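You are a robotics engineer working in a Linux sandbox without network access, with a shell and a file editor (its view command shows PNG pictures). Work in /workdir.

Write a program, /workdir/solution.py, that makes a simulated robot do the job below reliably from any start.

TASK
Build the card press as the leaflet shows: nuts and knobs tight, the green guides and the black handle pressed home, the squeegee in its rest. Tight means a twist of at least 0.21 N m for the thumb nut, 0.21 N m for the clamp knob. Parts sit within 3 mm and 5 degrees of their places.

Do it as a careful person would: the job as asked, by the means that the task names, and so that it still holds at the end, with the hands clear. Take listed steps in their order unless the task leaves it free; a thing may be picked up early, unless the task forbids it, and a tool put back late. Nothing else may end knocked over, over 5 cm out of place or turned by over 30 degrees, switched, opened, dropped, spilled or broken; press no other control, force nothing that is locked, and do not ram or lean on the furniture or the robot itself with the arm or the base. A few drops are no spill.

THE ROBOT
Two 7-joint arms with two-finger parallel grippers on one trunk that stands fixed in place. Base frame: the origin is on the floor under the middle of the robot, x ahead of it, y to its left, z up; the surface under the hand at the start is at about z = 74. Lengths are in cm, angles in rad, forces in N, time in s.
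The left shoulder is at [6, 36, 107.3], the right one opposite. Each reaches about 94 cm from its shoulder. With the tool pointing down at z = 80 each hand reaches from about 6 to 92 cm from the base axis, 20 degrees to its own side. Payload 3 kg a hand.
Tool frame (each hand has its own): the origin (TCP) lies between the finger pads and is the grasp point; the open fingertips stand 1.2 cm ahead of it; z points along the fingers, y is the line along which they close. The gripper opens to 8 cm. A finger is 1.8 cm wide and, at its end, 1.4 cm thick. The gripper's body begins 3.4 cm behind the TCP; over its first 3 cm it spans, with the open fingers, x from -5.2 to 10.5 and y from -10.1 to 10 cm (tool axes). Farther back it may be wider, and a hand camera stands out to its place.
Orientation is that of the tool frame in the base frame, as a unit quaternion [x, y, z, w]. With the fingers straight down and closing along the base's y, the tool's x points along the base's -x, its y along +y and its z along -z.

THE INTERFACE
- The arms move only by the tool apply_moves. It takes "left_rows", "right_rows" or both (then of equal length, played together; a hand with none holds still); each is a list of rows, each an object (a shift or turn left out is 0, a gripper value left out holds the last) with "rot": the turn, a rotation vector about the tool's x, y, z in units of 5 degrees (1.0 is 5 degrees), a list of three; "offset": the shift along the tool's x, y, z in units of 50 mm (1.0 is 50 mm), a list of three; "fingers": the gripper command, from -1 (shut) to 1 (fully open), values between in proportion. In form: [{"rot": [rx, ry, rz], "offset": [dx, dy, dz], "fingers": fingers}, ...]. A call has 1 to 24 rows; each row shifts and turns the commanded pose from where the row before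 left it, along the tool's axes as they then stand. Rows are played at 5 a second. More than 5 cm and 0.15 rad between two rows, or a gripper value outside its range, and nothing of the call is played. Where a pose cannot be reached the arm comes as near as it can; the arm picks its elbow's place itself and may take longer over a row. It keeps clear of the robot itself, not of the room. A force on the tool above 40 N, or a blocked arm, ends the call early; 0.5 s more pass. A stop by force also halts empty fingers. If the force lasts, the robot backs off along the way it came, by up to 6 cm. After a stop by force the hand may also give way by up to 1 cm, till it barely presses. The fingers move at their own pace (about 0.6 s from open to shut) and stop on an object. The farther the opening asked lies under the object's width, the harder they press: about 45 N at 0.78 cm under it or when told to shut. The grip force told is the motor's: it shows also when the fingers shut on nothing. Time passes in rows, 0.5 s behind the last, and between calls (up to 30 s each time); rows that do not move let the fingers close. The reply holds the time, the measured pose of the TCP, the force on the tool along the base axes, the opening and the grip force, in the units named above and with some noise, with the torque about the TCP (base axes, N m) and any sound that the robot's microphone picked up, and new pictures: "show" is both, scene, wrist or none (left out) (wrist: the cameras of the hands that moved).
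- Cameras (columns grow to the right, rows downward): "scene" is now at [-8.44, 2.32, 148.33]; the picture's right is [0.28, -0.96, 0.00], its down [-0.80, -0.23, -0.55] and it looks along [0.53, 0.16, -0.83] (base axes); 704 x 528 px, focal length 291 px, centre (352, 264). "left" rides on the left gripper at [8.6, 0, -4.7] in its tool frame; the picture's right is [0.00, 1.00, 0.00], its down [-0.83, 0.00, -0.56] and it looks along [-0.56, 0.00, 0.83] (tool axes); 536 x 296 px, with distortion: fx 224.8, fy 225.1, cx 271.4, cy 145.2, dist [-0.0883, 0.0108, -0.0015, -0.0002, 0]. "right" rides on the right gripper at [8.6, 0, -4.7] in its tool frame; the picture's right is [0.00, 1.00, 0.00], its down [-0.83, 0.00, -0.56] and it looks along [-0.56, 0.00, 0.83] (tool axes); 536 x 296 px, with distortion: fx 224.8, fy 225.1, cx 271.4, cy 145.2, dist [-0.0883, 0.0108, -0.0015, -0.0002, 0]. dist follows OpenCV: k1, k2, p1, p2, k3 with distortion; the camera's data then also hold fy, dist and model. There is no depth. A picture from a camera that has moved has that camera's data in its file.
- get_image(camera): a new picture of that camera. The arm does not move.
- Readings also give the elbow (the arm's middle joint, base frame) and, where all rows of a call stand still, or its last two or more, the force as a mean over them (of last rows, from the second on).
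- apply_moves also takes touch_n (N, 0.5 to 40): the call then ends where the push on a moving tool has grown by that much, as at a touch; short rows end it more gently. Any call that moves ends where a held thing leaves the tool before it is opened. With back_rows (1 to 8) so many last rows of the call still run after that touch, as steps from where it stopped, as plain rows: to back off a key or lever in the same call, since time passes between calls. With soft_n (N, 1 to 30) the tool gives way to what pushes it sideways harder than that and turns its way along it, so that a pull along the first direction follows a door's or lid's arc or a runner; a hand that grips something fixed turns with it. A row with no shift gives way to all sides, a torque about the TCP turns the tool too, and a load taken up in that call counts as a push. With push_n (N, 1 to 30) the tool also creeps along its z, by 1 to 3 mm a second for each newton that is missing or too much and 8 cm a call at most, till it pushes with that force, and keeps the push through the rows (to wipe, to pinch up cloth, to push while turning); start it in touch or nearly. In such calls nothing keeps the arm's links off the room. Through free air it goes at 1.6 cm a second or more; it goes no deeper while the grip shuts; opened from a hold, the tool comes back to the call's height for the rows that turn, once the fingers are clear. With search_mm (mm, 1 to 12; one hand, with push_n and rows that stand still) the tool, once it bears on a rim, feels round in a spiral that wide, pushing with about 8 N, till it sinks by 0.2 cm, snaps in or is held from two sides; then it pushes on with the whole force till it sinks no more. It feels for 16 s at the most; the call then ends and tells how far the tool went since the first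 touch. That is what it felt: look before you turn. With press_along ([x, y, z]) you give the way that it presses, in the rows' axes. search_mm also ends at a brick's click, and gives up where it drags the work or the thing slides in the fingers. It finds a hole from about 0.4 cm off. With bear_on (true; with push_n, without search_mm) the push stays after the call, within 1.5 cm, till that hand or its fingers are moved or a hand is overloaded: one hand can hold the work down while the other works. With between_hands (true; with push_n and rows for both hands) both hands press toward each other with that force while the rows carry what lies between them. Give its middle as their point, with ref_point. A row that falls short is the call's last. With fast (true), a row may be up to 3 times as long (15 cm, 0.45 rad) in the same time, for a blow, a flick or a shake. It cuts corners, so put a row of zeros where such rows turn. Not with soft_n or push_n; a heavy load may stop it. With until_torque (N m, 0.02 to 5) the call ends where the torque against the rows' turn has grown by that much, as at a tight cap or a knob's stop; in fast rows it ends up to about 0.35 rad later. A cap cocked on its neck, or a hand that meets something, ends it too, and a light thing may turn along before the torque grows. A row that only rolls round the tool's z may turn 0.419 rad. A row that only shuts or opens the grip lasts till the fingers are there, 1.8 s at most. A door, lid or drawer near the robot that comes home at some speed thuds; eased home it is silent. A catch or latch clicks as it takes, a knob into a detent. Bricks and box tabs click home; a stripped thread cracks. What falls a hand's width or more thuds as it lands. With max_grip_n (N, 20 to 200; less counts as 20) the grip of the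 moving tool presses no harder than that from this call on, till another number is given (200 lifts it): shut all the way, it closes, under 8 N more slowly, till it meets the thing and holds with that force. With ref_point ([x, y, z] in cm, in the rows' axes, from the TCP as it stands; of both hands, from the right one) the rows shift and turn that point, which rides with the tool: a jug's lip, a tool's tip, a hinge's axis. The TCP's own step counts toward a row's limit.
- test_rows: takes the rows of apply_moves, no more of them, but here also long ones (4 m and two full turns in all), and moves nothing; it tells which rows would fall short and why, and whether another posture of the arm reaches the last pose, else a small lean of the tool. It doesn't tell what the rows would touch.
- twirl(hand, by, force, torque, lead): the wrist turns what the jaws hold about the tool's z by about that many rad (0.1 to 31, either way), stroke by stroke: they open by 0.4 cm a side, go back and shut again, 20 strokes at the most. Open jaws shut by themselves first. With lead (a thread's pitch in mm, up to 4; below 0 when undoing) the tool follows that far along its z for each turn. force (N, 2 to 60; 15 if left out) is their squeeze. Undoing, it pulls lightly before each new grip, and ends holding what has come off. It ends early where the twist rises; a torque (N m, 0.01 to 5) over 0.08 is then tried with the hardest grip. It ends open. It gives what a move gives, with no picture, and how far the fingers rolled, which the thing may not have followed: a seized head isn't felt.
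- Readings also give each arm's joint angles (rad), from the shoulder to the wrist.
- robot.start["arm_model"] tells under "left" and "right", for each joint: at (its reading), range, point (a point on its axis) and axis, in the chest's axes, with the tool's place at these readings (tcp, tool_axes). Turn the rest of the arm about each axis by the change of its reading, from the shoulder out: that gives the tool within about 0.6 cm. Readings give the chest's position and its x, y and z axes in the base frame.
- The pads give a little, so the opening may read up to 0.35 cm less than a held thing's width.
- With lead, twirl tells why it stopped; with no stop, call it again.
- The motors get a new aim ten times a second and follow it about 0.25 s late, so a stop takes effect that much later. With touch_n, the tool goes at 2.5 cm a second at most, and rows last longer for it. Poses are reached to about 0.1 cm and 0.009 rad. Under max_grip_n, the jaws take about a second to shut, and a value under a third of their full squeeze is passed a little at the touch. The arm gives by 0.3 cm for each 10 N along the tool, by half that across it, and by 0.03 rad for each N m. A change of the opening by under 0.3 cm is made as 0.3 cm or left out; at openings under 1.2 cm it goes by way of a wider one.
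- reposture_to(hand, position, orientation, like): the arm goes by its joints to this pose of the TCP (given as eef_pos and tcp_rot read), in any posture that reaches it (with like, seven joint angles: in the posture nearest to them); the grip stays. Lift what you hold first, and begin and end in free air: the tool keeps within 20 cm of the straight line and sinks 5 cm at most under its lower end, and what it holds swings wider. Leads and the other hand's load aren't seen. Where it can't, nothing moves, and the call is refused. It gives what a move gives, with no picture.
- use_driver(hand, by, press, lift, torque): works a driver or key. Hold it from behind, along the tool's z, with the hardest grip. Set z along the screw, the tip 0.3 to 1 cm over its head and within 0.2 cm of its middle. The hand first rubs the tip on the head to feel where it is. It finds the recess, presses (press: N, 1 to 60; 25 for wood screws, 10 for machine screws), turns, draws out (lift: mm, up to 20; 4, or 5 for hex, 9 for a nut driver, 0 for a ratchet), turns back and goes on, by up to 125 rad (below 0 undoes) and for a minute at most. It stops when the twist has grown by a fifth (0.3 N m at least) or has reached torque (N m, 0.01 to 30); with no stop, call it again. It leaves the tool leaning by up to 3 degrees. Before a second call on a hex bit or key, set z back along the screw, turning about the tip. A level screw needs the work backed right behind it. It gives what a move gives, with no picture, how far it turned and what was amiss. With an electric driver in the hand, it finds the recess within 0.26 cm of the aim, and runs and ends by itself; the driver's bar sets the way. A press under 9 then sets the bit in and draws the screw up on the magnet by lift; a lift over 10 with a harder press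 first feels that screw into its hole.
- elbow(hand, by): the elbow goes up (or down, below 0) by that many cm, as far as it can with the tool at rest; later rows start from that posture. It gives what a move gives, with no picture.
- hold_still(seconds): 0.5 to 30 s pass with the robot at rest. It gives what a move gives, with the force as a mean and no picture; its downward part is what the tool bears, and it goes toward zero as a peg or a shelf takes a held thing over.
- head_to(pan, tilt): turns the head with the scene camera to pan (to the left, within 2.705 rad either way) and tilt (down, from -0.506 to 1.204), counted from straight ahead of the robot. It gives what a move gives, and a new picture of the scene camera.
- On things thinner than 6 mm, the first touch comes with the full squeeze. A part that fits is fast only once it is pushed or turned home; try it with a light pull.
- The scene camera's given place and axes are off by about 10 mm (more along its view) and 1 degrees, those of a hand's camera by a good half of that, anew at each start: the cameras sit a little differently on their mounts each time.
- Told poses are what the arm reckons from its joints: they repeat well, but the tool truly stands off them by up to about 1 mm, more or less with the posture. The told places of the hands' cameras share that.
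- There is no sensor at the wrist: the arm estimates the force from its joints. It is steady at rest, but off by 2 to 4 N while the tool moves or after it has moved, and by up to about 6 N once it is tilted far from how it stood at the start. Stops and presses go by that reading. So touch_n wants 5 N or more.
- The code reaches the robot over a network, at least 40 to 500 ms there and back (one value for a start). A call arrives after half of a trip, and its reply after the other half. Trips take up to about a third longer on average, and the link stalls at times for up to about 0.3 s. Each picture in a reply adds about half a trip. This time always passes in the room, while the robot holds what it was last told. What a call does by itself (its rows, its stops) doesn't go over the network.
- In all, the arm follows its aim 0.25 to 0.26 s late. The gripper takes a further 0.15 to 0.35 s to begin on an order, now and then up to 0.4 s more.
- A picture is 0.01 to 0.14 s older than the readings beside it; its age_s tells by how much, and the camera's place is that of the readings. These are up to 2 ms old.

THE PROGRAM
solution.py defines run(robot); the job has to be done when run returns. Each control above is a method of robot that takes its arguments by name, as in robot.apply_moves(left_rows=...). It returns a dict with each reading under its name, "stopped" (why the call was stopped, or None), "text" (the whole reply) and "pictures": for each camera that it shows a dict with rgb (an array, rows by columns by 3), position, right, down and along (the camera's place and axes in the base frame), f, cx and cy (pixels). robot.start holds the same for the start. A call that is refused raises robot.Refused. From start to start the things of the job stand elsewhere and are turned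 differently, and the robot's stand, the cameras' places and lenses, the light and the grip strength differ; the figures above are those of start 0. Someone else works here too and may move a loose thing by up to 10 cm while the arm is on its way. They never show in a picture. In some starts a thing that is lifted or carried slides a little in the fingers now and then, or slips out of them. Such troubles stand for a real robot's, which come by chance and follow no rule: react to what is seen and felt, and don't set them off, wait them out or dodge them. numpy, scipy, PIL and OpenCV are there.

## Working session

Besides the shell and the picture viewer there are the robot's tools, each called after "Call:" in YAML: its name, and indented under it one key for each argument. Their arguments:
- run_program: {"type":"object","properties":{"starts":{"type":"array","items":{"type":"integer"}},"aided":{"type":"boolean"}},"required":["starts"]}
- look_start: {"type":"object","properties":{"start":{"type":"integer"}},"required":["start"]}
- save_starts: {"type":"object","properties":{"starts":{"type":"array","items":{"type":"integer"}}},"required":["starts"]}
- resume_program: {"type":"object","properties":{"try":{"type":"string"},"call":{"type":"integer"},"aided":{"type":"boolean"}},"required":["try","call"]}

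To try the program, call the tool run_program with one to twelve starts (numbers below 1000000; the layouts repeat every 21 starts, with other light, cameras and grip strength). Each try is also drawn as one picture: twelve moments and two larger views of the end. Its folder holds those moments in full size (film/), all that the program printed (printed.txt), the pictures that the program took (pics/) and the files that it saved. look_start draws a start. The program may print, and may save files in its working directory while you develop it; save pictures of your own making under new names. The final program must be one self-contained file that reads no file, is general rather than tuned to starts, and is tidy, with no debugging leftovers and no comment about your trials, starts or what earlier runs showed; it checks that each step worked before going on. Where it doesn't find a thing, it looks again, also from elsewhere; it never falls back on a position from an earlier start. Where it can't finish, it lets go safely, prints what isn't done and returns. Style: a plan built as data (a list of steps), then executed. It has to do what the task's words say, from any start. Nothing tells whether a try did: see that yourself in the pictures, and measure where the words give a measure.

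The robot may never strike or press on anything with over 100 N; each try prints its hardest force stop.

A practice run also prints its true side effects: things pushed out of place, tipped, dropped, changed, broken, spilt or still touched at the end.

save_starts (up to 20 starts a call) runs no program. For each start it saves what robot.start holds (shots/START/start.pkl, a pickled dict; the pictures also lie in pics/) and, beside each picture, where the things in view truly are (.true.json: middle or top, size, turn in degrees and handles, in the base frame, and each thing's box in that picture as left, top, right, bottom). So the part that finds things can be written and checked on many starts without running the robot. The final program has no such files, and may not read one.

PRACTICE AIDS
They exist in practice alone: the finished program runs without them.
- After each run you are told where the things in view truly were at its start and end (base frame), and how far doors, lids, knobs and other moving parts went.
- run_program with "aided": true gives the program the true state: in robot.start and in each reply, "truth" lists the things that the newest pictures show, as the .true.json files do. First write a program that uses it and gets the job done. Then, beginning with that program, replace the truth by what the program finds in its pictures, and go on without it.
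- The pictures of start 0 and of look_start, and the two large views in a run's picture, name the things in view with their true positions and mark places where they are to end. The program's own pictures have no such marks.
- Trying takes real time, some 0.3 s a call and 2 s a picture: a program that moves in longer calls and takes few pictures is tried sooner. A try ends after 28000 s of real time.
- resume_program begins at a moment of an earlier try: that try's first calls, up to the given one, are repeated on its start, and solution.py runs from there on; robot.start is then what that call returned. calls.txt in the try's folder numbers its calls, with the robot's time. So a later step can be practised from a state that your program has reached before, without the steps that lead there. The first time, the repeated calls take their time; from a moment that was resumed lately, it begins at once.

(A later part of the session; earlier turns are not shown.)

```bash
cd /workdir/src && cat e_arm.py f_world.py
```

```text
# ---------------------------------------------------------------- room for the hands

class HeightMap:
    """How high things stand over each spot of the table."""

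    CELL, LOW, CELLS = 0.15, np.array([5.0, -90.0]), (800, 1400)

    def __init__(self, solids, under=None):
        self.tops = np.zeros(self.CELLS, np.float32) if under is None else under.tops.copy()
        self.widened = {0: self.tops}
        for solid in solids:
            low, high = self.cells(solid.corners.min(0)), self.cells(solid.corners.max(0)) + 1
            window = np.s_[low[0]:high[0], low[1]:high[1]]
            spots = np.moveaxis(np.mgrid[window], 0, -1) * self.CELL + self.LOW
            rise = np.where(abs(solid.normals[:, 2]) < 1e-6, 1e-6, solid.normals[:, 2])
            levels = (solid.offsets - spots @ solid.normals[:, :2].T) / rise
            top, bottom = levels[..., rise > 0].min(-1), levels[..., rise < 0].max(-1)
            self.tops[window] = np.maximum(self.tops[window], np.where(top >= bottom, top, 0))

    def cells(self, points):
        cells = np.rint((points[..., :2] - self.LOW) / self.CELL).astype(np.int32)
        return np.clip(cells, 0, np.array(self.CELLS, np.int32) - 1)

    def height(self, points, within=0):
        """The highest top within that distance of each point."""
        if within not in self.widened:
            size = 2 * round(within / self.CELL) + 1
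            form = cv2.MORPH_ELLIPSE if within < 2 else cv2.MORPH_RECT
            self.widened[within] = cv2.dilate(self.tops, cv2.getStructuringElement(form, (size, size)))
        cells = self.cells(points)
        return self.widened[within][cells[..., 0], cells[..., 1]]

    def headroom(self, poses, points, within):
        """For each pose, the least height of its points over everything within that distance."""
        placed = points @ np.swapaxes(poses[:, :3, :3], 1, 2) + poses[:, None, :3, 3]
        return (placed[..., 2] - self.height(placed, within)).min(1)


# ---------------------------------------------------------------- the arms

def way_up(tools):
    """The direction nearest to straight up that keeps a part between the open fingers."""
    return unit(Z - tools[..., :3, 1] * tools[..., 2:3, 1])


def glide(start, end, twist=None):
    """Poses along the straight way; with a twist, the tool rolls by that much as its axis swings."""
    shares = np.linspace(0, 1, 25)[:, None]
    if twist is None:
        rots = start[:3, :3] @ turn(shares * difference(start, end)[3:])
    else:
        lean = turn_vector(swing(start[:3, 2], end[:3, 2]))
        rots = turn(shares * lean) @ start[:3, :3] @ turn(shares * twist * Z)
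    spots = start[:3, 3] + shares * (end[:3, 3] - start[:3, 3])
    return np.array([pose(spot, rot) for spot, rot in zip(spots, rots)])


def paced(way, speed):
    """One pose a row along the way, setting off and arriving gently. speed is in cm a second."""
    steps = np.array([difference(a, b) for a, b in zip(way, way[1:])])
    rows = np.r_[0, np.cumsum(np.maximum(length(steps[:, :3]) * 5 / speed, length(steps[:, 3:]) / 8) + 1e-6)]
    for count in itertools.count(1):
        strides = np.minimum(1, np.minimum(np.arange(count) + 1, count - np.arange(count)) * 8 / speed)
        if strides.sum() >= rows[-1]:
            break
    marks = np.interp(np.cumsum(strides) * rows[-1] / strides.sum(), rows, np.arange(len(way)))
    legs = np.minimum(marks.astype(int), len(steps) - 1)
    return [nudged(way[leg], steps[leg] * (mark - leg)) for leg, mark in zip(legs, marks)]


@dataclass
class Postures:
    """For each of some tool poses: the strain of the best posture (infinite out of reach), its
    wrist and elbow, and the bearing of the wrist about the tool's axis."""
    strain: np.ndarray
    wrist: np.ndarray
    elbow: np.ndarray
    bearing: np.ndarray


class Arm:
    """One arm: what it was told, what it reads, what it holds, and its camera."""

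    UPPER, FORE, TOOL, CRANK = 32.66, 39.28, 20.7, 8.8
    UPPER_KINK, FORE_KINK = np.radians([14.63, 12.13])

    def __init__(self, robot, hand):
        self.robot, self.hand = robot, hand
        self.side = 1 if hand == "left" else -1
        model = robot.start["arm_model"][hand]
        self.shoulder = np.add(model["point"][0], robot.start["chest position"])
        self.limits = np.degrees(model["range"])
        self.rest_joints = list(model["at"])
        self.correction, self.white = np.eye(4), np.full(3, 180.0)
        self.mounts, self.shunned = [], []
        self.load = self.grip = self.source = None
        self.snaps = 0
        self.read(robot.start)
        self.aim = self.pose

    def read(self, reply):
        def reading(name):
            return np.array(reply[f"{self.hand}_{name}"], float)
        self.pose = pose(reading("eef_pos"), Rotation.from_quat(reading("tcp_rot")).as_matrix())
        self.force, self.torque = reading("ft_force"), reading("ft_torque")
        self.width, self.squeeze = float(reading("grip_width")), float(reading("gripper_force"))
        self.joints, self.elbow = np.degrees(reading("joint angles")), reading("elbow")
        self.stopped, self.text = reply["stopped"] or "", reply["text"]
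        self.snaps += bool(re.search("heard:.*snap", self.text))
        picture = reply.get("pictures", {}).get(self.hand)
        if picture:
            self.mounts.append(inverse(self.pose) @ camera_pose(picture))
            mean = np.mean(self.mounts, 0)
            self.mount = pose(mean[:3, 3], Rotation.from_matrix(mean[:3, :3]).as_matrix())
            self.pose = camera_pose(picture) @ inverse(self.mount)
            fingers = [solid.moved(self.pose) for solid in finger_solids(self.width, 0.15)]
            self.view = View(picture, self.correction, fingers, self.white)
            dbg_view(self, picture, reply)

    def call(self, control, **arguments):
        """Run a control that steers the tool by itself, and go on from where it ends."""
        reply = getattr(self.robot, control)(hand=self.hand, **arguments)
        self.read(reply)
        dbg_keys(reply)
        dbg_call(self, control, arguments)
        self.aim = self.pose

    def play(self, poses, width=None, **options):
        """Move through these poses, one a row. Tells whether the tool got to the last of them."""
        for first in range(0, len(poses), 24):
            rows = []
            for target in poses[first:first + 24]:
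                step = difference(self.aim, target) / 5
                rows.append({"offset": step[:3].round(6).tolist(), "rot": step[3:].round(6).tolist()})
                self.aim = target
            if width is not None:
                rows[0]["fingers"] = float(np.clip(width / 4 - 1, -1, 1))
            self.read(self.robot.apply_moves(**{f"{self.hand}_rows": rows}, **options))
            dbg_call(self, len(rows), dict(options, width=width))
            miss = difference(self.aim, self.pose)
            astray = length(miss[:3]) > 0.5 or length(miss[3:]) > 2
            if self.stopped or astray or "push_n" in options or "soft_n" in options:
                self.aim = self.pose
            if self.stopped or astray:
                return False
        return True

    def move(self, target, speed=10, **options):
        return self.play(paced(glide(self.aim, target), speed), **options)

    def open_to(self, width, **options):
        self.play([self.aim], width, **options)

    def let_go(self):
        self.load.pose, self.load = self.pose @ self.grip, None
        self.open_to(self.width + 1)

    def rise(self, height):
        self.move(shifted(self.aim, height * (Z if self.load else way_up(self.aim))), 6)

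    def look(self):
        """A picture taken at rest in free air, where the readings also tell how the aim has drifted."""
        self.play([self.aim], show="wrist")
        self.aim = nudged(self.aim, difference(self.aim, self.pose) * np.repeat([0.5, 0.15], 3))
        return self.view

    def postures(self, tools):
        """Solve the arm for each tool pose, trying every bearing of the wrist about the tool's axis."""
        tools = np.asarray(tools, np.float32)
        low, high = self.limits[6]
        last_joint = np.linspace(low + 10, high - 10, 45, dtype=np.float32)
        bearing = np.radians(180 + self.side * last_joint)
        x, y, z, spot = (tools[:, None, :3, k] for k in range(4))
        crank = np.cos(bearing)[:, None] * x + np.sin(bearing)[:, None] * y
        wrist = spot - self.TOOL * z - self.CRANK * crank
        span = length(wrist - self.shoulder)
        out = (wrist - self.shoulder) / span[..., None]
        aside = unit(np.cross(Z, out))
        up = np.cross(out, aside)

        def corner(a, b, opposite):
            return np.arccos(np.clip((a * a + b * b - opposite ** 2) / (2 * a * b), -1, 1))

        def dot(a, b):
            return np.einsum("...k,...k", a, b)
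        fold = np.degrees(np.pi - corner(self.UPPER, self.FORE, span) + self.UPPER_KINK + self.FORE_KINK)
        droop, lift = corner(self.FORE, span, self.UPPER) + self.FORE_KINK, corner(self.UPPER, span, self.FORE)
        hinge = np.cross(crank, z)
        wanted = dot(out, hinge) / np.tan(droop) / (np.hypot(dot(up, hinge), dot(aside, hinge)) + 1e-9)
        swivel = np.arctan2(dot(aside, hinge), dot(up, hinge)) - np.arccos(np.clip(wanted, -1, 1))
        to_elbow = np.cos(swivel)[..., None] * up + np.sin(swivel)[..., None] * aside
        forearm = np.cos(droop)[..., None] * out - np.sin(droop)[..., None] * to_elbow
        bend = np.degrees(np.arctan2(dot(forearm, crank), dot(forearm, z)))
        roll = np.degrees(np.arccos(np.clip(dot(np.cross(to_elbow, out), hinge), -1, 1)))
        swivel = abs(wrap(np.degrees(swivel)))
        strain = ((swivel / 30) ** 2 + (np.maximum(0, fold - 158) / 8) ** 2
                  + (np.maximum(0, span - 67) / 4) ** 2 + (np.maximum(0, roll - 70) / 40) ** 2
                  + (np.maximum(0, 25 - bend) / 20) ** 2
                  + (np.maximum(0, abs(last_joint - (low + high) / 2) - 125) / 30) ** 2)
        strain[(abs(wanted) > 1) | (swivel > 35) | (fold > self.limits[3, 1] - 1.5) | (span > 71.2)
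               | (roll > 125) | (bend < 5) | (bend > 165)] = np.inf
        elbow = self.shoulder + self.UPPER * (np.cos(lift)[..., None] * out + np.sin(lift)[..., None] * to_elbow)
        best = strain.argmin(1)
        chosen = np.arange(len(tools)), best
        return Postures(strain[chosen], wrist[chosen], elbow[chosen], np.degrees(bearing[best]))

    def strain(self, tools, heights):
        """The strain of each tool pose: more near the other shoulder and near poses that have failed,
        and infinite where the wrist or the forearm has no room."""
        found = self.postures(tools)
        found.strain += (np.maximum(0, 32 - length(found.wrist - self.shoulder * [1, -1, 1])) / 3) ** 2
        for failed in self.shunned:
            away = length((tools - failed)[:, :3, 3])
            found.strain += 3 * (away < 15) + 10 * (away + 2 * length((tools - failed)[:, :3, 0]) < 1)
        for share in (0, 0.3):
            spots = found.wrist + share * (found.elbow - found.wrist)
            for within, above in ((4.5, 9), (8, 5)):
                found.strain[spots[:, 2] < heights.height(spots, within) + above] = np.inf
        return found.strain

    def twist_to(self, target):
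        """The roll on the way to the target that keeps the last joint within its range."""
        swung = swing(self.aim[:3, 2], target[:3, 2]) @ self.aim[:3, :3]
        twist = turn_vector(swung.T @ target[:3, :3])[2]
        expected = 180 + self.side * self.joints[6] - self.postures([target]).bearing[0]
        return expected + wrap(twist - expected)

    def route(self, target, heights, width):
        """A free way to the target: up, across with all the turning, and down."""
        twist = self.twist_to(target)
        points = [PALM_POINTS, finger_points(self.width), finger_points(width)]
        if self.load:
            points.append(carry(self.grip, self.load.kind.skin))
        points, best = np.vstack(points), (np.inf, None)
        arch = np.sin(np.linspace(0, np.pi, 25))[:, None]
        for bow in ([0, 0, 0], [8, 0, 0], [-8, 0, 0], [16, 0, 0], [-16, 0, 0], [0, 0, 12]):
            way = glide(self.aim, target, twist)
            way[:, :3, 3] += arch * bow
            lack = 1.2 - heights.headroom(way, points, 1.5)
            rise = np.maximum(0, np.minimum(np.maximum.accumulate(lack), np.maximum.accumulate(lack[::-1])[::-1]))
            way[:, 2, 3] += ndimage.uniform_filter1d(ndimage.maximum_filter1d(rise, 9, mode="nearest"), 7, mode="nearest")
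            cost = rise.max() + length(np.array(bow)) / 4 + np.minimum(self.strain(way, heights), 60).sum() / 4
            if cost < best[0]:
                best = cost, [self.aim, *way, target]
            if cost < 6:
                break
        return best[1]

    def travel(self, target, heights, width=None):
        """Go to the target over everything on the table; a width is set on the way."""
        for attempt in range(2):
            if abs(self.joints[[0, 2]]).max() > 125 and (attempt or not self.load):
                self.unwind()
            way = self.route(target, heights, self.width if width is None else width)
            if self.play(paced(way, 16 if self.load else 23), width):
                if self.postures([target]).elbow[0, 2] - self.elbow[2] > 2:
                    self.raise_elbow()
                return
            if self.stopped and "reach" not in self.stopped:
                break
            self.raise_elbow()
        self.shunned.append(target)
        raise Setback(f"the {self.hand} hand did not get there: {self.stopped or 'out of reach'}")

    def raise_elbow(self):
        with suppress(self.robot.Refused):
            self.call("elbow", by=20)

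    def unwind(self):
        """The shoulder's joints can wind up against each other: go back to the usual posture, high up."""
        self.move(shifted(self.aim, (self.shoulder[2] - self.aim[2, 3]) * Z), 16)
        with suppress(self.robot.Refused):
            if self.aim[2, 3] > self.shoulder[2] - 8:
                self.call("reposture_to", position=(self.shoulder + 40 * X).tolist(), orientation=[0, 1, 0, 0],
                          like=self.rest_joints)

    def settle(self, target):
        """Come exactly to a pose close by. The arm ignores very small steps, so it takes a run-up."""
        off = pose(target[:3, 3] + [0.25, 0.25, 0.4], turn([1.4, 1.4, 1.4]) @ target[:3, :3])
        return self.play(paced(glide(self.aim, off), 10) + [target])


# ---------------------------------------------------------------- the workplace

ANY_FLOOR = np.array([0.6, -TABLE_TOP, 1.8 - TABLE_TOP])


def rough_base(light, xs, ys, z):
    """How well and where the white base shows in a level picture of lightness."""
    return best_match(light, xs, ys, z, (17, 19), lambda x, y: (abs(x) < 14.5) & (abs(y) < 13.5), range(-30, 31, 2))


def guide_hole_pixels(view, base, doubt):
    """Pairs of a guide hole and its place in the view, for a base that may be off by that many cm."""
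    grey = view.rgb.mean(2)
    ground = cv2.morphologyEx(grey, cv2.MORPH_CLOSE, np.ones((23, 23), np.uint8))
    _, _, stats, spots = cv2.connectedComponentsWithStats((grey < 0.72 * ground).astype(np.uint8))
    places = view.at_height(spots, base[2, 3])
    expected = np.pi * (0.44 * view.focal[0] / ((places - view.eye) @ view.pose[:3, 2])) ** 2
    round_ = (abs(np.log(stats[:, 4] / expected)) < 0.9) & (stats[:, 4] > 0.55 * stats[:, 2] * stats[:, 3])
    spots, places = spots[round_], places[round_]
    offsets = places[:, None] - carry(base, GUIDE_HOLES)
    best = []
    for shift in offsets[length(offsets) < doubt]:
        misses = length(offsets - shift)
        pairs = [(hole, spots[column.argmin()]) for hole, column in zip(GUIDE_HOLES, misses.T) if column.min() < 1.5]
        best = max(best, pairs, key=len)
    return best if len(best) >= 3 else []


class Workplace(Scene):
    """The scene, and the two arms that move in it and look at it."""

    def __init__(self, robot):
        super().__init__()
        self.robot = robot
        self.arms = [Arm(robot, hand) for hand in HANDS]
        self.shifts = itertools.cycle((4, -4, 8, -7))

    def other(self, arm):
        return self.arms[arm is self.arms[0]]

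    def park(self, arm):
        """Take the arm out to its own side."""
        spot = [arm.shoulder[0] + 34, arm.shoulder[1] + arm.side * 30 + 8, self.table + 30]
        if length(arm.aim[:3, 3] - spot) > 2:
            arm.travel(pose(spot, tool_turn(0)), self.heights())

    def go(self, arm, target, width=None):
        """Send one hand to a pose, after the other has made room."""
        other = self.other(arm)
        nearest = min(arm.side * target[1, 3], arm.side * arm.aim[1, 3])
        if nearest - arm.side * other.aim[1, 3] < 45:
            self.park(other)
        arm.travel(target, self.heights(), width)

    def look_at(self, arm, spot, distance, yaw, pitch, unlike=()):
        """Take the view of a spot that comes nearest to the one asked and differs from some others."""
        camera = arm.mount @ arm.correction
        options = np.array(list(itertools.product(range(-180, 180, 15), (-30, -20, -10, 0, 10, 20, 30), (0, 4, 9, 16))))
        rots = turn(np.outer(yaw + options[:, 0], Z)) @ turn(np.outer(options[:, 1], Y)) @ DOWN
        tools = np.array([pose(spot - rot @ carry(camera, Z * (distance + more)), rot)
                          for rot, more in zip(rots, options[:, 2])])
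        heights = self.heights()
        cost = abs(options[:, 0]) / 30 + abs(options[:, 1] - pitch) / 15 + options[:, 2] / 3
        sight = spot + unit((tools @ camera)[:, None, :3, 3] - spot) * np.arange(2, 9, 0.5)[:, None]
        cost += arm.strain(tools, heights) + 4 * ramp((heights.height(sight, 0.45) - sight[..., 2]).max(1), -1, 0.5)
        cost[heights.headroom(tools, np.vstack([PALM_POINTS, finger_points(8)]), 1.5) < 1.2] = np.inf
        for view in unlike:
            cost += 6 * ramp(angle(sight[:, 0] - spot, view.eye - spot), 45, 10)
        if cost.min() == np.inf:
            raise Setback(f"the {arm.hand} camera cannot see that place")
        self.go(arm, tools[cost.argmin()], None if arm.load else 8)
        return arm.look()

    def nearer_arm(self, spot):
        return min(self.arms, key=lambda arm: length(arm.shoulder - spot))

    def find_base(self):
        """Place the base roughly with the scene camera, then by its holes with a hand camera."""
        picture = self.robot.start["pictures"]["scene"]
        grid = np.arange(15, 105, 0.5), np.arange(-60, 90, 0.5), TABLE_HEIGHT - TABLE_TOP
        for pan in (0.2, 0.6, -0.3, 0.2):
            view = View(picture)
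            match, base = rough_base(np.log(view.sample(view.project(level_points(*grid))).min(-1).clip(5)), *grid)
            dbg('rough base', match, P(base))
            if match > 0.45:
                self.set_fixtures(base, base @ pose([11, 0, TABLE_TOP]))
                view = self.look_at(self.arms[0], carry(base, [-6, 0, 0]), 28, 0, 10)
                holes = guide_hole_pixels(view, base, 12)
                if holes:
                    base = shifted(base, np.mean([view.at_height(pixel, base[2, 3])[0] - carry(base, hole)
                                                  for hole, pixel in holes], 0))
                    return self.set_fixtures(base, base @ pose([16, 0, TABLE_TOP]))
            for arm in self.arms:
                arm.move(pose(arm.shoulder + [36, 20 * arm.side, 5], DOWN), 20)
            picture = self.robot.head_to(pan=pan, tilt=0.9)["pictures"]["scene"]
        raise Setback("the base of the press is not to be seen")

    def calibrate(self):
        """Look at the base from several sides and then at the whole table; solve for the base's pose,
        and for how each camera sits and what it sees as white."""
        shots, face = [], level_points(np.arange(-9, 7), np.arange(-11, 12), 0).reshape(-1, 3)
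        for arm in self.arms:
            whites = []
            for yaw, pitch, distance, x in ((0, 0, 27, -3), (-40, 10, 21, -6), (0, 30, 22, -5), (40, -20, 20, -7),
                                            (80, 30, 20, -6), (130, 0, 21, -6)):
                view = self.look_at(arm, carry(self.base, [x, 0, 0]), distance, -arm.side * yaw, pitch)
                shots.append((arm, view, guide_hole_pixels(view, self.base, 4.5)))
                points = carry(self.base, face)
                whites.extend(view.sample(view.project(points)[None])[0][view.shows(points)])
            arm.white = np.median(whites, 0)
        if any(sum(bool(holes) for taker, _, holes in shots if taker is arm) < 3 for arm in self.arms):
            raise Setback("the holes of the base are not to be seen")
        self.solve_cameras(shots)
        self.first_survey = self.survey()
        self.solve_cameras(shots + [(arm, view, guide_hole_pixels(view, self.base, 0.6))
                                    for arm, view in self.first_survey])

    def survey(self, shift=0):
        """Views from above of the whole table, each with the arm that took it."""
        shots = []
        for arm, columns in zip(self.arms[::-1], ((-10, -26, -42), (42, 26, 10))):
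            for number, y in enumerate(columns):
                for x in (-14, 2, 18)[::1 - 2 * (number % 2)]:
                    spot = carry(self.mat, [x + shift, y + arm.side * shift, MAT_TOP])
                    shots.append((arm, self.look_at(arm, spot, 27, 0, 20)))
        return shots

    def solve_cameras(self, shots):
        state = [arm.correction for arm in self.arms] + [self.base]

        def apply(step):
            moved = [nudged(matrix, part) for matrix, part in zip(state, step.reshape(3, 6))]
            for arm, view, _ in shots:
                view.pose = view.told @ moved[self.arms.index(arm)]
            return moved

        def hole_misses(step):
            base = apply(step)[2]
            return np.concatenate([view.project(carry(base, hole)) - pixel
                                   for _, view, holes in shots for hole, pixel in holes])

        def edge_misses(step):
            base = apply(step)[2]
            return np.concatenate([trace.misses(base) for trace in traces])
        spread = np.r_[np.full(15, 2.0), 1e-4, 1e-4, 3]
        for scale in (20, 5, 1.5, 1):
            state = apply(robust_step(hole_misses, 1.0, scale, np.zeros(18), spread))
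        for reach in (3, 2, 1.5):
            traces = [Trace(view, BASE, state[2], reach) for _, view, _ in shots]
            weights = np.concatenate([t.weights * (1 + 3 * BASE.marked[t.index]) for t in traces])
            state = apply(robust_step(edge_misses, weights, 0.5 * reach, np.zeros(18), spread))
        dbg('calibrated', P(state[2]), [len(h) for _, _, h in shots], [round(float(edge_score(BASE, state[2], [v])), 2) for _, v, _ in shots], difference(np.eye(4), state[0]), difference(np.eye(4), state[1]))
        if edge_score(BASE, state[2], [view for _, view, _ in shots]) < 0.45:
            raise Setback("the pictures of the base do not agree")
        for arm, correction in zip(self.arms, state):
            arm.correction = correction
        self.set_fixtures(state[2], state[2] @ inverse(self.base) @ self.leaflet)

    def overview(self, shots, earlier=()):
        return Overview([view for _, view in shots], self.mat[:2, 3], [view for _, view in earlier])

    def take_stock(self, overview, floors):
        """Look in an overview for all loose parts whose places are not known, then closely at doubtful finds."""
        doubtful = []
        for kind in KINDS.values():
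            missing = [part for part in self.parts if part.kind is kind and part.pose is None]
            finds = self.search(kind, overview, floors, missing) if missing else []
            dbg('found', kind.name, len(missing), *['%.2f %s;' % (s, P(a)) for s, a in finds[:len(missing) + 2]]) if missing else 0
            spares = [at for score, at in finds[len(missing):len(missing) + 3] if score > 0.15]
            for part, (score, at) in zip(missing, finds):
                part.pose = at if score > 0.15 else None
                if 0.15 < score < (0.35 if kind.vivid else 0.55):
                    doubtful.append((part, spares))
        for part, spares in doubtful:
            while not self.confirm(part) and spares:
                part.pose = spares.pop(0)

    def confirm(self, part):
        try:
            self.measure(part, self.look_around(self.nearer_arm(part.pose[:3, 3]), part, 0))
        except Setback:
            part.pose = None
        return part.pose is not None

    def review(self):
        """Repeat the first survey: follow the base, forget what has gone, and find what is missing."""
        shots = []
        for arm, view in self.first_survey:
            self.go(arm, view.told @ inverse(arm.mount), 8)
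            shots.append((arm, arm.look()))
        overview, top = self.overview(shots, self.first_survey), self.base[2, 3]
        _, guess = rough_base(colour_map("pale", overview.level(top)), overview.xs, overview.ys, top)
        self.track_base([view for view in overview.views if length((view.eye - self.base[:3, 3])[:2]) < 25], guess)
        for part in self.parts:
            if part.pose is not None and not part.seated \
                    and rating(part.kind, part.pose, overview.nearest(part.pose[:3, 3]), self.solids(part)) < 0.36:
                part.forget()
        self.take_stock(overview, self.table + ANY_FLOOR)

    def find(self, part):
        """Look for a lost part again, from elsewhere."""
        if part.pose is None:
            self.take_stock(self.overview(self.survey(next(self.shifts))), self.table + ANY_FLOOR)
        if part.pose is None:
            raise Setback(f"a {part.kind.name} is not to be seen")

    def measure(self, part, views):
        """Fit a part anew to close views. If they do not show it there, its place is unknown again."""
        kind, others = part.kind, self.solids(part)
        guesses = [part.pose] + (hull_guesses(kind, part.pose[:3, 3], views, others) if kind.vivid else [])
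        score, at = self.best_fit(kind, guesses, views, others)
        dbg_measure(self, part, score, at, views, others)
        if score < (0.27 if kind.vivid else 0.36):
            part.forget()
            raise Setback(f"the {kind.name} is not where it was")
        part.pose = at

    def look_around(self, arm, part, yaw):
        """Close views of a part from both sides of this yaw of the tool."""
        spot = carry(part.pose, part.kind.middle)
        yaws = sorted((yaw - 50, yaw + 50), key=lambda turned: abs(wrap(turned - heading(-arm.aim[:3, 0]))))
        views = []
        for turned in yaws:
            views.append(self.look_at(arm, spot, 11 + part.kind.shape.radius, turned, 0, views))
        return views

    def track_base(self, views, guess=None):
        """Measure the base anew if enough of it shows: a light push slides it on its mat."""
        others, fits = self.part_solids(), []
        if max(Trace(view, BASE, self.base, 1.5, others).share for view in views) < 0.11:
            return
        far = (self.base, 0.3) if guess is None else (guess, 1)
        for start, doubt, reaches in ((self.base, 0.3, (3, 2, 1.5)), (*far, (9, 6, 4, 3, 2, 1.5))):
            start = pose(np.r_[start[:2, 3], self.mat[2, 3]], start)
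            fits.append(fit(BASE, start, views, reaches, (doubt, doubt, 0.01, 1e-3, 1e-3, doubt), others))
        scores = [edge_score(BASE, base, views, others) for base in fits]
        dbg('track', np.array(scores), difference(self.base, fits[int(scores[1] > scores[0] + 0.05)]))
        if max(scores) < 0.45:
            raise Setback("the base is not where it was")
        self.set_base(fits[1] if scores[1] > scores[0] + 0.05 else fits[0])
```

```bash
cd /workdir/src && cat g_plan.py h_skill.py k_run.py
```

```text
# ---------------------------------------------------------------- choosing grasps

STEEPEST = 58
REGRASP = 12
# How much wider than a part the fingers open, the room around them, and the cost of not having it.
GAPES = (0.4, 0, np.inf), (0.7, 0.15, 6), (1.4, 0.45, 1.5)


def tilt(tools):
    return angle(tools[..., :3, 2], -Z)


def finger_room(tools, widths, heights, within=0):
    return heights.headroom(tools, finger_points(widths), within) > 0.07


def room_cost(tools, widths, heights):
    """How cramped the hand is at each pose around a part of that width; infinite without room."""
    widths = np.broadcast_to(widths, len(tools))
    cost = np.where(tilt(tools) < STEEPEST, (tilt(tools) / 25) ** 2 + tilt(tools) / 25, np.inf)
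    for lift, gape, within, penalty in [(0, 0, 0, np.inf), (1.5, *GAPES[0])] + [(0, *entry) for entry in GAPES]:
        left = np.flatnonzero(cost < np.inf)
        raised = shifted(tools[left], lift * way_up(tools[left]))
        cost[left[~finger_room(raised, widths[left] + gape, heights, within)]] += penalty
    for within, needed, penalty in ((0.45, 0.2, np.inf), (1.5, 0.6, 1.5)):
        left = np.flatnonzero(cost < np.inf)
        cost[left[heights.headroom(tools[left], PALM_POINTS, within) < needed]] += penalty
    return cost


def opening(tool, width, heights):
    """The widest opening around a part of that width for which there is room."""
    gapes = [gape for gape, within, _ in GAPES if finger_room(tool[None], width + gape, heights, within)[0]]
    return min(8, width + max(gapes, default=GAPES[0][0]))


def pose_cost(arms, tools, widths, heights):
    """For each arm, the cost of working at each tool pose and of coming down to it."""
    room = room_cost(tools, widths, heights)
    free = np.flatnonzero(room < np.inf)
    costs = np.tile(room, (len(arms), 1))
    for arm, cost in zip(arms, costs):
        cost[free] += np.maximum(arm.strain(tools[free], heights), arm.strain(shifted(tools[free], 5 * Z), heights))
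    return costs


def grasp_costs(arms, kind, at, heights, allowed=np.s_[:]):
    """By arm and grasp, for a part at this pose: the least cost, and the tool pose that has it."""
    tools = kind.tools(at)
    costs = np.full((len(arms), *tools.shape[:2]), np.inf)
    widths = np.repeat(kind.widths[allowed], tools.shape[1])
    costs[:, allowed] = pose_cost(arms, tools[allowed].reshape(-1, 4, 4), widths, heights).reshape(len(arms), -1, tools.shape[1])
    return costs.min(2), tools[np.arange(len(tools)), costs.argmin(2)]


def rough_grasp(arms, kind, at, heights):
    """The cost, the arm, the tool pose and the width of any grasp that gets hold of a part that lies
    awkwardly. The part may turn as the fingers shut."""
    skin, options = carry(at, kind.skin), []
    points = np.unique(np.round([point for hold in kind.holds for point in hold.points]), axis=0)
    points = [kind.middle, *(point for point in points if length(point) > 1.5)]
    for point, yaw, pitch, depth in itertools.product(points, range(0, 360, 10), SOME_PITCH, (0.25, 0.55, 0.85)):
        spot, rot = carry(at, point), tool_turn(yaw, pitch)
        along, across, _ = ((skin - spot) @ tool_turn(yaw)).T
        across = across[abs(along) < 1.6 + abs(pitch) / 30]
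        tool = pose(spot + rot @ [0, (across.min() + across.max()) / 2, -depth], rot)
        options.append((tool, np.ptp(across), np.ptp(across) + length(point - kind.middle) + 6 * depth))
    tools, widths, costs = map(np.array, zip(*options))
    costs = np.where(widths < 7.4, costs, np.inf) + pose_cost(arms, tools, widths, heights)
    arm, best = np.unravel_index(costs.argmin(), costs.shape)
    dbg('rough', kind.name, costs.min(), HANDS[arm], widths[best], P(tools[best] @ pose(rot=DOWN)))
    return costs.min(), arms[arm], tools[best], widths[best]


LEVEL = HeightMap([box((5, 65), (-30, 30), (0, 1))])
LEVEL_SPOT = np.array([35, 0, 1])


def release(kind, grip, width, up, highest=0.15):
    """The cost and the tool pose for letting go of a held part on a floor at the origin, so that it
    comes to lie with this direction of it up. It may hang that high over the floor."""
    ups = kind.symmetries[:, :3, :3] @ unit(up) @ grip[:3, :3].T
    up = ups[ups[:, 2].argmin()]
    lean = angle(up, -Z)
    if lean > STEEPEST + kind.slack:
        return np.inf, None
    slacks = np.linspace(0, min(lean, kind.slack), 3)
    tools = np.array([pose(rot=DOWN @ turn(unit(np.cross(up, -Z)) * (lean - slack))) for slack in slacks])
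    below, fingers = (-(tools[:, 2, :3] @ points.T).min(1)
                      for points in (carry(grip, kind.shape.corners), finger_points(width + 1.4)))
    hang = np.clip(fingers + 0.1 - below, 0, highest)
    tools[:, 2, 3] = below + hang
    costs = room_cost(shifted(tools, LEVEL_SPOT), width, LEVEL) + slacks / 4 + 8 * hang
    return costs.min(), tools[costs.argmin()]


class Handling:
    """The ways to bring a kind of part to its goal: in one grasp, or by setting it down in between
    to turn it over or to change hands."""

    def __init__(self, scene, kind, goal, heights):
        self.scene, self.arms, self.kind, self.goal = scene, scene.arms, kind, goal
        self.direct = grasp_costs(self.arms, kind, goal, heights, kind.fitting)[0]
        arrive = np.array([[release(kind, inverse(grasp), width, up)[0]
                            for grasp, width in zip(kind.grasps, kind.widths)] for up in kind.lies])
        leave = np.array([self.level_costs(rest) for rest in kind.rests])
        self.onward = self.direct + kind.costs
        for _ in kind.lies:
            self.from_rest = (leave + self.onward.min(0)).min(1)
            self.onward = np.minimum(self.direct, REGRASP + (arrive + self.from_rest[:, None]).min(0)) + kind.costs

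    def level_costs(self, lying):
        """The cost of each grasp of the part as it lies on a free floor at the origin."""
        tools = self.kind.tools(shifted(lying, LEVEL_SPOT))
        widths = np.repeat(self.kind.widths, tools.shape[1])
        return room_cost(tools.reshape(-1, 4, 4), widths, LEVEL).reshape(len(tools), -1).min(1)

    def first_grasp(self, at, heights):
        """The cost, the arm, the tool pose and the width of the best grasp of a part at this pose."""
        costs, tools = grasp_costs(self.arms, self.kind, at, heights, self.onward.min(0) < np.inf)
        costs += self.onward
        arm, grasp = np.unravel_index(costs.argmin(), costs.shape)
        dbg_plan(self, arm, grasp, costs, tools, at)
        return costs.min(), self.arms[arm], tools[arm, grasp], self.kind.widths[grasp]

    def goal_tool(self, arm):
        """The best tool pose that puts the held part at its goal; None if this grip will not do."""
        if self.kind.axial and angle(arm.grip[:3, 2], -Z) > 8:
            return None
        spins = np.array([pose(rot=turn(Z * spin)) for spin in range(0, 360, 10)])
        tools = self.goal @ (spins if self.kind.axial else self.kind.symmetries) @ inverse(arm.grip)
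        costs = pose_cost([arm], shifted(tools, 0.1 * Z), arm.width, self.scene.heights())[0]
        return tools[costs.argmin()] if costs.min() < np.inf else None

    def resting_place(self, arm, aside):
        """The pose in which to let go of the held part so that a better grasp can follow. Put aside, it
        keeps its lie and stays off the base. Without room anywhere, it goes back to where it was."""
        kind, heights = self.kind, self.scene.heights()
        places = np.array([pose(spot, turn(Z * yaw)) for spot in self.scene.free_spots(kind.shape.radius, aside)
                           for yaw in range(0, 360, 30)])
        options = []
        for up, onward in [(arm.source[2, :3], 99), *([] if aside else zip(kind.lies, self.from_rest))]:
            cost, tool = release(kind, arm.grip, arm.width, up, 0.6)
            if cost < np.inf and len(places):
                options.append((cost + onward, tool))
        for _, tool in sorted(options, key=lambda option: option[0]):
            costs = pose_cost([arm], places @ tool, arm.width, heights)[0]
            lying = kind.grounded(kind.levelled(tool @ arm.grip))
            likely = np.argsort(self.level_costs(lying) + self.onward.min(0))[:4]

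            def total(number):
                onward = grasp_costs(self.arms, kind, places[number] @ lying, heights, likely)[0] + self.onward
                return costs[number] + min(99, onward.min())
            if costs.min() < np.inf:
                dbg('rest', P(lying))
                return places[min(np.argsort(costs)[:60], key=total)] @ tool @ arm.grip
        return arm.source


# ---------------------------------------------------------------- handling parts

TWIST = 0.38


@dataclass
class Step:
    """A part and its place on the base. way: how far above that place it first meets what takes it;
    finish: what makes it fast; on: the earlier part that takes it; pitch: that of its thread, in mm."""
    name: str
    spot: tuple
    way: float
    finish: str = "lay"
    on: str = None
    yaw: float = 0
    pitch: float = 0

    @property
    def place(self):
        return pose(self.spot, turn(Z * self.yaw))


def upright(at):
    return pose(at[:3, 3], swing(at[:3, 2], np.sign(at[2, 2]) * Z) @ at[:3, :3])


def nearest_alike(kind, at, other):
    """Of the poses in which a part looks as at this one, the nearest to the other."""
    if kind.fold > 12:
        return pose(at[:3, 3], swing(other[:3, 2], at[:3, 2]) @ other[:3, :3])
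    return min(at @ kind.symmetries, key=lambda alike: length(difference(other, alike)[3:]))


class Builder(Workplace):
    """Carries out the steps of the plan."""

    def prepare(self, plan):
        self.parts = [Part(KINDS[step.name]) for step in plan]
        self.find_base()
        self.calibrate()
        overview = self.overview(self.first_survey)
        self.find_leaflet(overview)
        self.take_stock(overview, self.table + ANY_FLOOR[:1])

    def carrier(self, step):
        return next((part for part in self.parts if part.kind.name == step.on and part.seated), None)

    def goal(self, step):
        """The place of a step's part, with the play of the part that takes it."""
        carrier = self.carrier(step)
        return (carrier.pose @ inverse(carrier.seated.place) if carrier else self.base) @ step.place

    def miss(self, part, step):
        """How far a part is off its place: sideways, upward, leaning and turned."""
        goal = self.base @ step.place
        off = difference(goal, nearest_alike(part.kind, part.pose, goal))
        dbg('miss', step.name, off, dbg_true(step.name, goal[:3, 3]).get('centre'))
        return length(off[:2]), off[2], length(off[3:5]), 0 if part.kind.axial else abs(off[5])

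    def grasp(self, part, handling):
        """Measure a loose part and shut the fingers on it. Gives the arm, and whether the grasp is exact."""
        kind, heights = part.kind, self.heights(part)
        cost, arm, tool, width = handling.first_grasp(part.pose, heights)
        if cost == np.inf:
            arm, tool = self.nearer_arm(part.pose[:3, 3]), pose(rot=DOWN)
        views = self.look_around(arm, part, heading(-tool[:3, 0]))
        self.measure(part, views)
        cost, arm, tool, width = handling.first_grasp(part.pose, heights)
        exact = cost < np.inf
        if not exact:
            cost, arm, tool, width = rough_grasp(self.arms, kind, part.pose, heights)
        if cost == np.inf:
            raise Setback(f"the fingers cannot get at the {kind.name}")
        self.go(arm, shifted(tool, 3.2 * way_up(tool)), opening(tool, width, heights))
        before, view = part.pose, arm.look()
        self.measure(part, views + [view])
        part.pose = nearest_alike(kind, part.pose, before)
        change = difference(before, part.pose)
        dbg('follow', change)
        if length(change[:3]) > 0.4 or length(change[3:]) > 8 or rating(kind, part.pose, [view], self.solids(part)) < 0.18:
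            raise Setback(f"the {kind.name} does not lie as it seemed to")
        tool = part.pose @ inverse(before) @ tool
        if not (arm.settle(shifted(tool, 2.5 * way_up(tool))) and arm.move(tool, 2.5, touch_n=8)):
            arm.shunned.append(tool)
            raise Setback(f"the fingers met something on the way to the {kind.name}")
        arm.grip = inverse(arm.pose) @ part.pose
        arm.open_to(0, max_grip_n=200)
        arm.load, arm.source, part.pose = part, part.pose, None
        return arm, exact

    def check_grip(self, arm):
        """See how the held part sits in the fingers. Gives the view, or None if that does not show it."""
        kind, view = arm.load.kind, arm.look()
        if arm.width < 0.3:
            raise Setback(f"the {kind.name} is not in the fingers")
        fits = [fit(kind.shape, arm.pose, [view], (5, 4, 3, 2, 1.5), (0.1, 0.1, 0.01, 0.7, 0.7, 0.7), within=arm.grip)]
        fits += [fit(kind.shape, shifted(arm.pose, -slid * Z), [view], (9, 6, 4, 3, 2, 1.5), (0.5, 0.1, 0.5, 3, 10, 3),
                     within=arm.grip) for slid in (0, 0.5)]
        scores = [edge_score(kind.shape, at, [view]) for at in fits]
        best = np.argmax(np.add(scores, [0.15, 0, 0]))
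        dbg_grip(arm, fits[best], scores[best], view, np.array(scores))
        if scores[best] < 0.33:
            return None
        arm.grip = inverse(arm.pose) @ fits[best]
        view.hand_solids += [solid.moved(fits[best]) for solid in kind.shape.solids]
        return view

    def set_down(self, arm, lying):
        part = arm.load
        self.go(arm, shifted(lying @ inverse(arm.grip), 3 * Z))
        self.check_grip(arm)
        arm.move(shifted(lying @ inverse(arm.grip), 0.03 * Z), 2.5, touch_n=7)
        arm.let_go()
        part.pose = self.settled(part.kind, part.pose)
        arm.rise(3)

    def insert(self, arm, tool, step):
        """Bring the held part over its place, take aim again, and lower it as far as it goes."""
        carrier, within = self.carrier(step), inverse(self.goal(step)) @ tool @ arm.grip
        self.go(arm, shifted(tool, (step.way + 1.2) * Z))
        view = self.check_grip(arm)
        if not view:
            raise Setback(f"the {step.name} has shifted in the fingers")
        self.track_base([view])
        if carrier:
            shape, others = carrier.kind.shape, self.solids(carrier)
            seen = fit(shape, carrier.pose, [view], (4, 3, 2, 1.5), (0.1, 0.1, 0.005, 1e-3, 1e-3, 0.2), others)
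            dbg('carrier', difference(carrier.pose, seen), edge_score(shape, seen, [view], others))
            if edge_score(shape, seen, [view], others) > 0.55:
                carrier.pose = seen
        tool = self.goal(step) @ within @ inverse(arm.grip)
        entered = tool[2, 3] + {"lay": 0.3, "press": 0.5, "screw": 1}[step.finish]
        arm.settle(shifted(tool, (step.way + 0.3) * Z))
        arm.move(tool, 1.2, touch_n=9)
        dbg('inserted', difference(tool @ arm.grip, arm.pose @ arm.grip))
        if arm.pose[2, 3] > entered:
            arm.play([arm.aim] * 5, push_n=10, search_mm=3, press_along=(-arm.aim[2, :3]).tolist())
            dbg('searched', difference(tool @ arm.grip, arm.pose @ arm.grip))
            if step.finish == "lay":
                arm.move(tool, 1.2, touch_n=9)
        if arm.pose[2, 3] > entered or arm.width < 0.3:
            raise Setback(f"the {step.name} does not go in")

    def lay(self, arm, step):
        arm.let_go()

    def press(self, arm, step):
        """Push the part with the shut fingertips till it snaps home."""
        part, snaps = arm.load, arm.snaps
        arm.let_go()
        part.pose[2, 3] = self.goal(step)[2, 3]
        top = pose(part.pose[:3, 3] + Z * (part.kind.shape.corners[:, 2].max() + 1.2), upright(arm.aim))
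        self.go(arm, shifted(top, 1.2 * Z))
        arm.open_to(0)
        for force in (29, 34):
            arm.move(shifted(top, 0.7 * Z), 2)
            arm.move(shifted(top, -1.8 * Z), 0.6, touch_n=force)
            dbg('pressed', arm.pose[2, 3] - top[2, 3], arm.snaps - snaps)
            if arm.snaps > snaps:
                break

    def screw(self, arm, step):
        """Run a nut down its stud till it takes the twist asked."""
        part, seat = arm.load, self.goal(step)[2, 3]
        part.pose, arm.load = arm.pose @ arm.grip, None
        part.pose[2, 3] = seat
        arm.call("twirl", by=12, torque=TWIST, lead=step.pitch)
        for _ in range(7):
            if arm.stopped:
                break
            arm.move(upright(shifted(arm.aim, (seat + 0.85 - arm.aim[2, 3]) * Z)))
            arm.call("twirl", by=31, torque=TWIST, lead=0.1)
        slipped = re.search(r"at about ([\d.]+) N m", arm.stopped)
        if not ("torque asked" in arm.stopped or slipped and float(slipped[1]) > 0.75 * TWIST):
            raise Setback(f"the {step.name} is not tight")

    def bring(self, part, step):
        """Put a part into its place, turning it over or changing hands as needed. Gives the arm."""
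        handling = Handling(self, part.kind, self.goal(step), self.heights(part))
        for _ in range(6):
            aside, above, lean, _ = self.miss(part, step)
            arm, exact = self.grasp(part, handling)
            if step.finish != "lay" and aside < 0.8 and above < step.way - 0.4 and lean < 12:
                return arm
            arm.rise(3)
            known = exact and self.check_grip(arm)
            tool = handling.goal_tool(arm) if known else None
            if tool is not None:
                self.insert(arm, tool, step)
                return arm
            self.set_down(arm, handling.resting_place(arm, aside=not known))
        raise Setback(f"the {step.name} would not turn the right way up")

    def choose(self, step):
        """The part for a step: one that lies on the base already, or else the handiest."""
        kind = KINDS[step.name]
        loose = [part for part in self.parts if part.kind is kind and not part.seated]
        if all(part.pose is None for part in loose):
            self.find(loose[0])
        handling = Handling(self, kind, self.goal(step), self.heights())
        return min((part for part in loose if part.pose is not None),
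                   key=lambda part: (not self.over_base(part.pose[:3, 3], 0.5),
                                     handling.first_grasp(part.pose, self.heights(part))[0]))

    def clear_base(self, but):
        """Take loose parts that have come to lie on the base off it."""
        for part in self.parts:
            if part is not but and not part.seated and part.pose is not None and self.over_base(part.pose[:3, 3], 0.5):
                handling = Handling(self, part.kind, self.base @ part.kind.rests[0], self.ground)
                arm, _ = self.grasp(part, handling)
                arm.rise(3)
                self.set_down(arm, handling.resting_place(arm, aside=True))

    def sits(self, arm, part, step, yaw):
        views = self.look_around(arm, part, yaw)
        self.track_base(views)
        self.measure(part, views)
        aside, above, lean, turned = self.miss(part, step)
        dbg('RESULT', step.name, np.array([aside, above, lean, turned]))
        return aside < 0.38 and abs(above) < 0.3 and max(lean, turned) < 4.5

    def build(self, step):
        part = self.choose(step)
        self.clear_base(but=part)
        arm = self.bring(part, step)
        getattr(self, step.finish)(arm, step)
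        arm.rise(3)
        yaw = heading(-arm.aim[:3, 0])
        if not (self.sits(arm, part, step, yaw) or self.sits(arm, part, step, yaw + 120)):
            raise Setback(f"the {step.name} does not sit in its place")
        goal = self.goal(step)
        part.pose, part.seated = upright(nearest_alike(part.kind, part.pose, goal)), step
        part.pose[2, 3] = goal[2, 3]

    def free_hands(self):
        """Lift the hands clear, and put what they still hold back where it was."""
        for arm in self.arms:
            if arm.load:
                arm.look()
                if arm.width < 0.3:
                    arm.load = None
            if arm.aim[2, 3] < self.table + 12:
                arm.rise(3)
            if arm.load:
                self.set_down(arm, arm.source)

    def recover(self):
        self.free_hands()
        self.review()


# ---------------------------------------------------------------- the leaflet

PLAN = [*(Step("block", (10.5, 10.5 * side, 0.99), 4.4) for side in SIDES),
        Step("beam", (9.2, 0, 1.01), 1.9),
        *(Step("cover", (10.5, 10.5 * side, 2.41), 2.45) for side in SIDES),
        *(Step("nut", (12.6, 10.5 * side, 3.83), 1.57, "screw", pitch=1.25) for side in SIDES),
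        *(Step("guide", hole + 0.21 * Z, 1.1, "press") for hole in GUIDE_HOLES),
        Step("screen", (-0.9, 0, 1.2), 1.8),
        Step("bar", (7.9, 0, 2.42), 2.4, on="beam", yaw=90),
        *(Step("knob", (7.9, 5.5 * side, 4.08), 1.52, "screw", on="bar", pitch=1) for side in SIDES),
        Step("handle", (-7.9, 0, 4.02), 1.15, "press", on="screen"),
        Step("squeegee", (-13, 0, 3.68), 1.1)]
ATTEMPTS = 10


def persist(builder, action, recover):
    """Do something till it works, recovering after each setback. Tells whether it did."""
    for attempt in range(ATTEMPTS):
        try:
            if attempt and recover:
                builder.recover()
            action()
            return True
        except (Setback, builder.robot.Refused) as setback:
            dbg('SETBACK', setback)
            print("Setback:", setback)
    return False


def run(robot):
    builder, steps = Builder(robot), list(PLAN)
    if persist(builder, lambda: builder.prepare(PLAN), recover=False):
        while steps and persist(builder, lambda: builder.build(steps[0]), recover=True):
            print("In place:", steps.pop(0).name)
        persist(builder, builder.free_hands, recover=False)
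        for arm in builder.arms:
            persist(builder, lambda: builder.park(arm), recover=False)
    print("Not done: " + ", ".join(step.name for step in steps) if steps else "The card press is built.")
```

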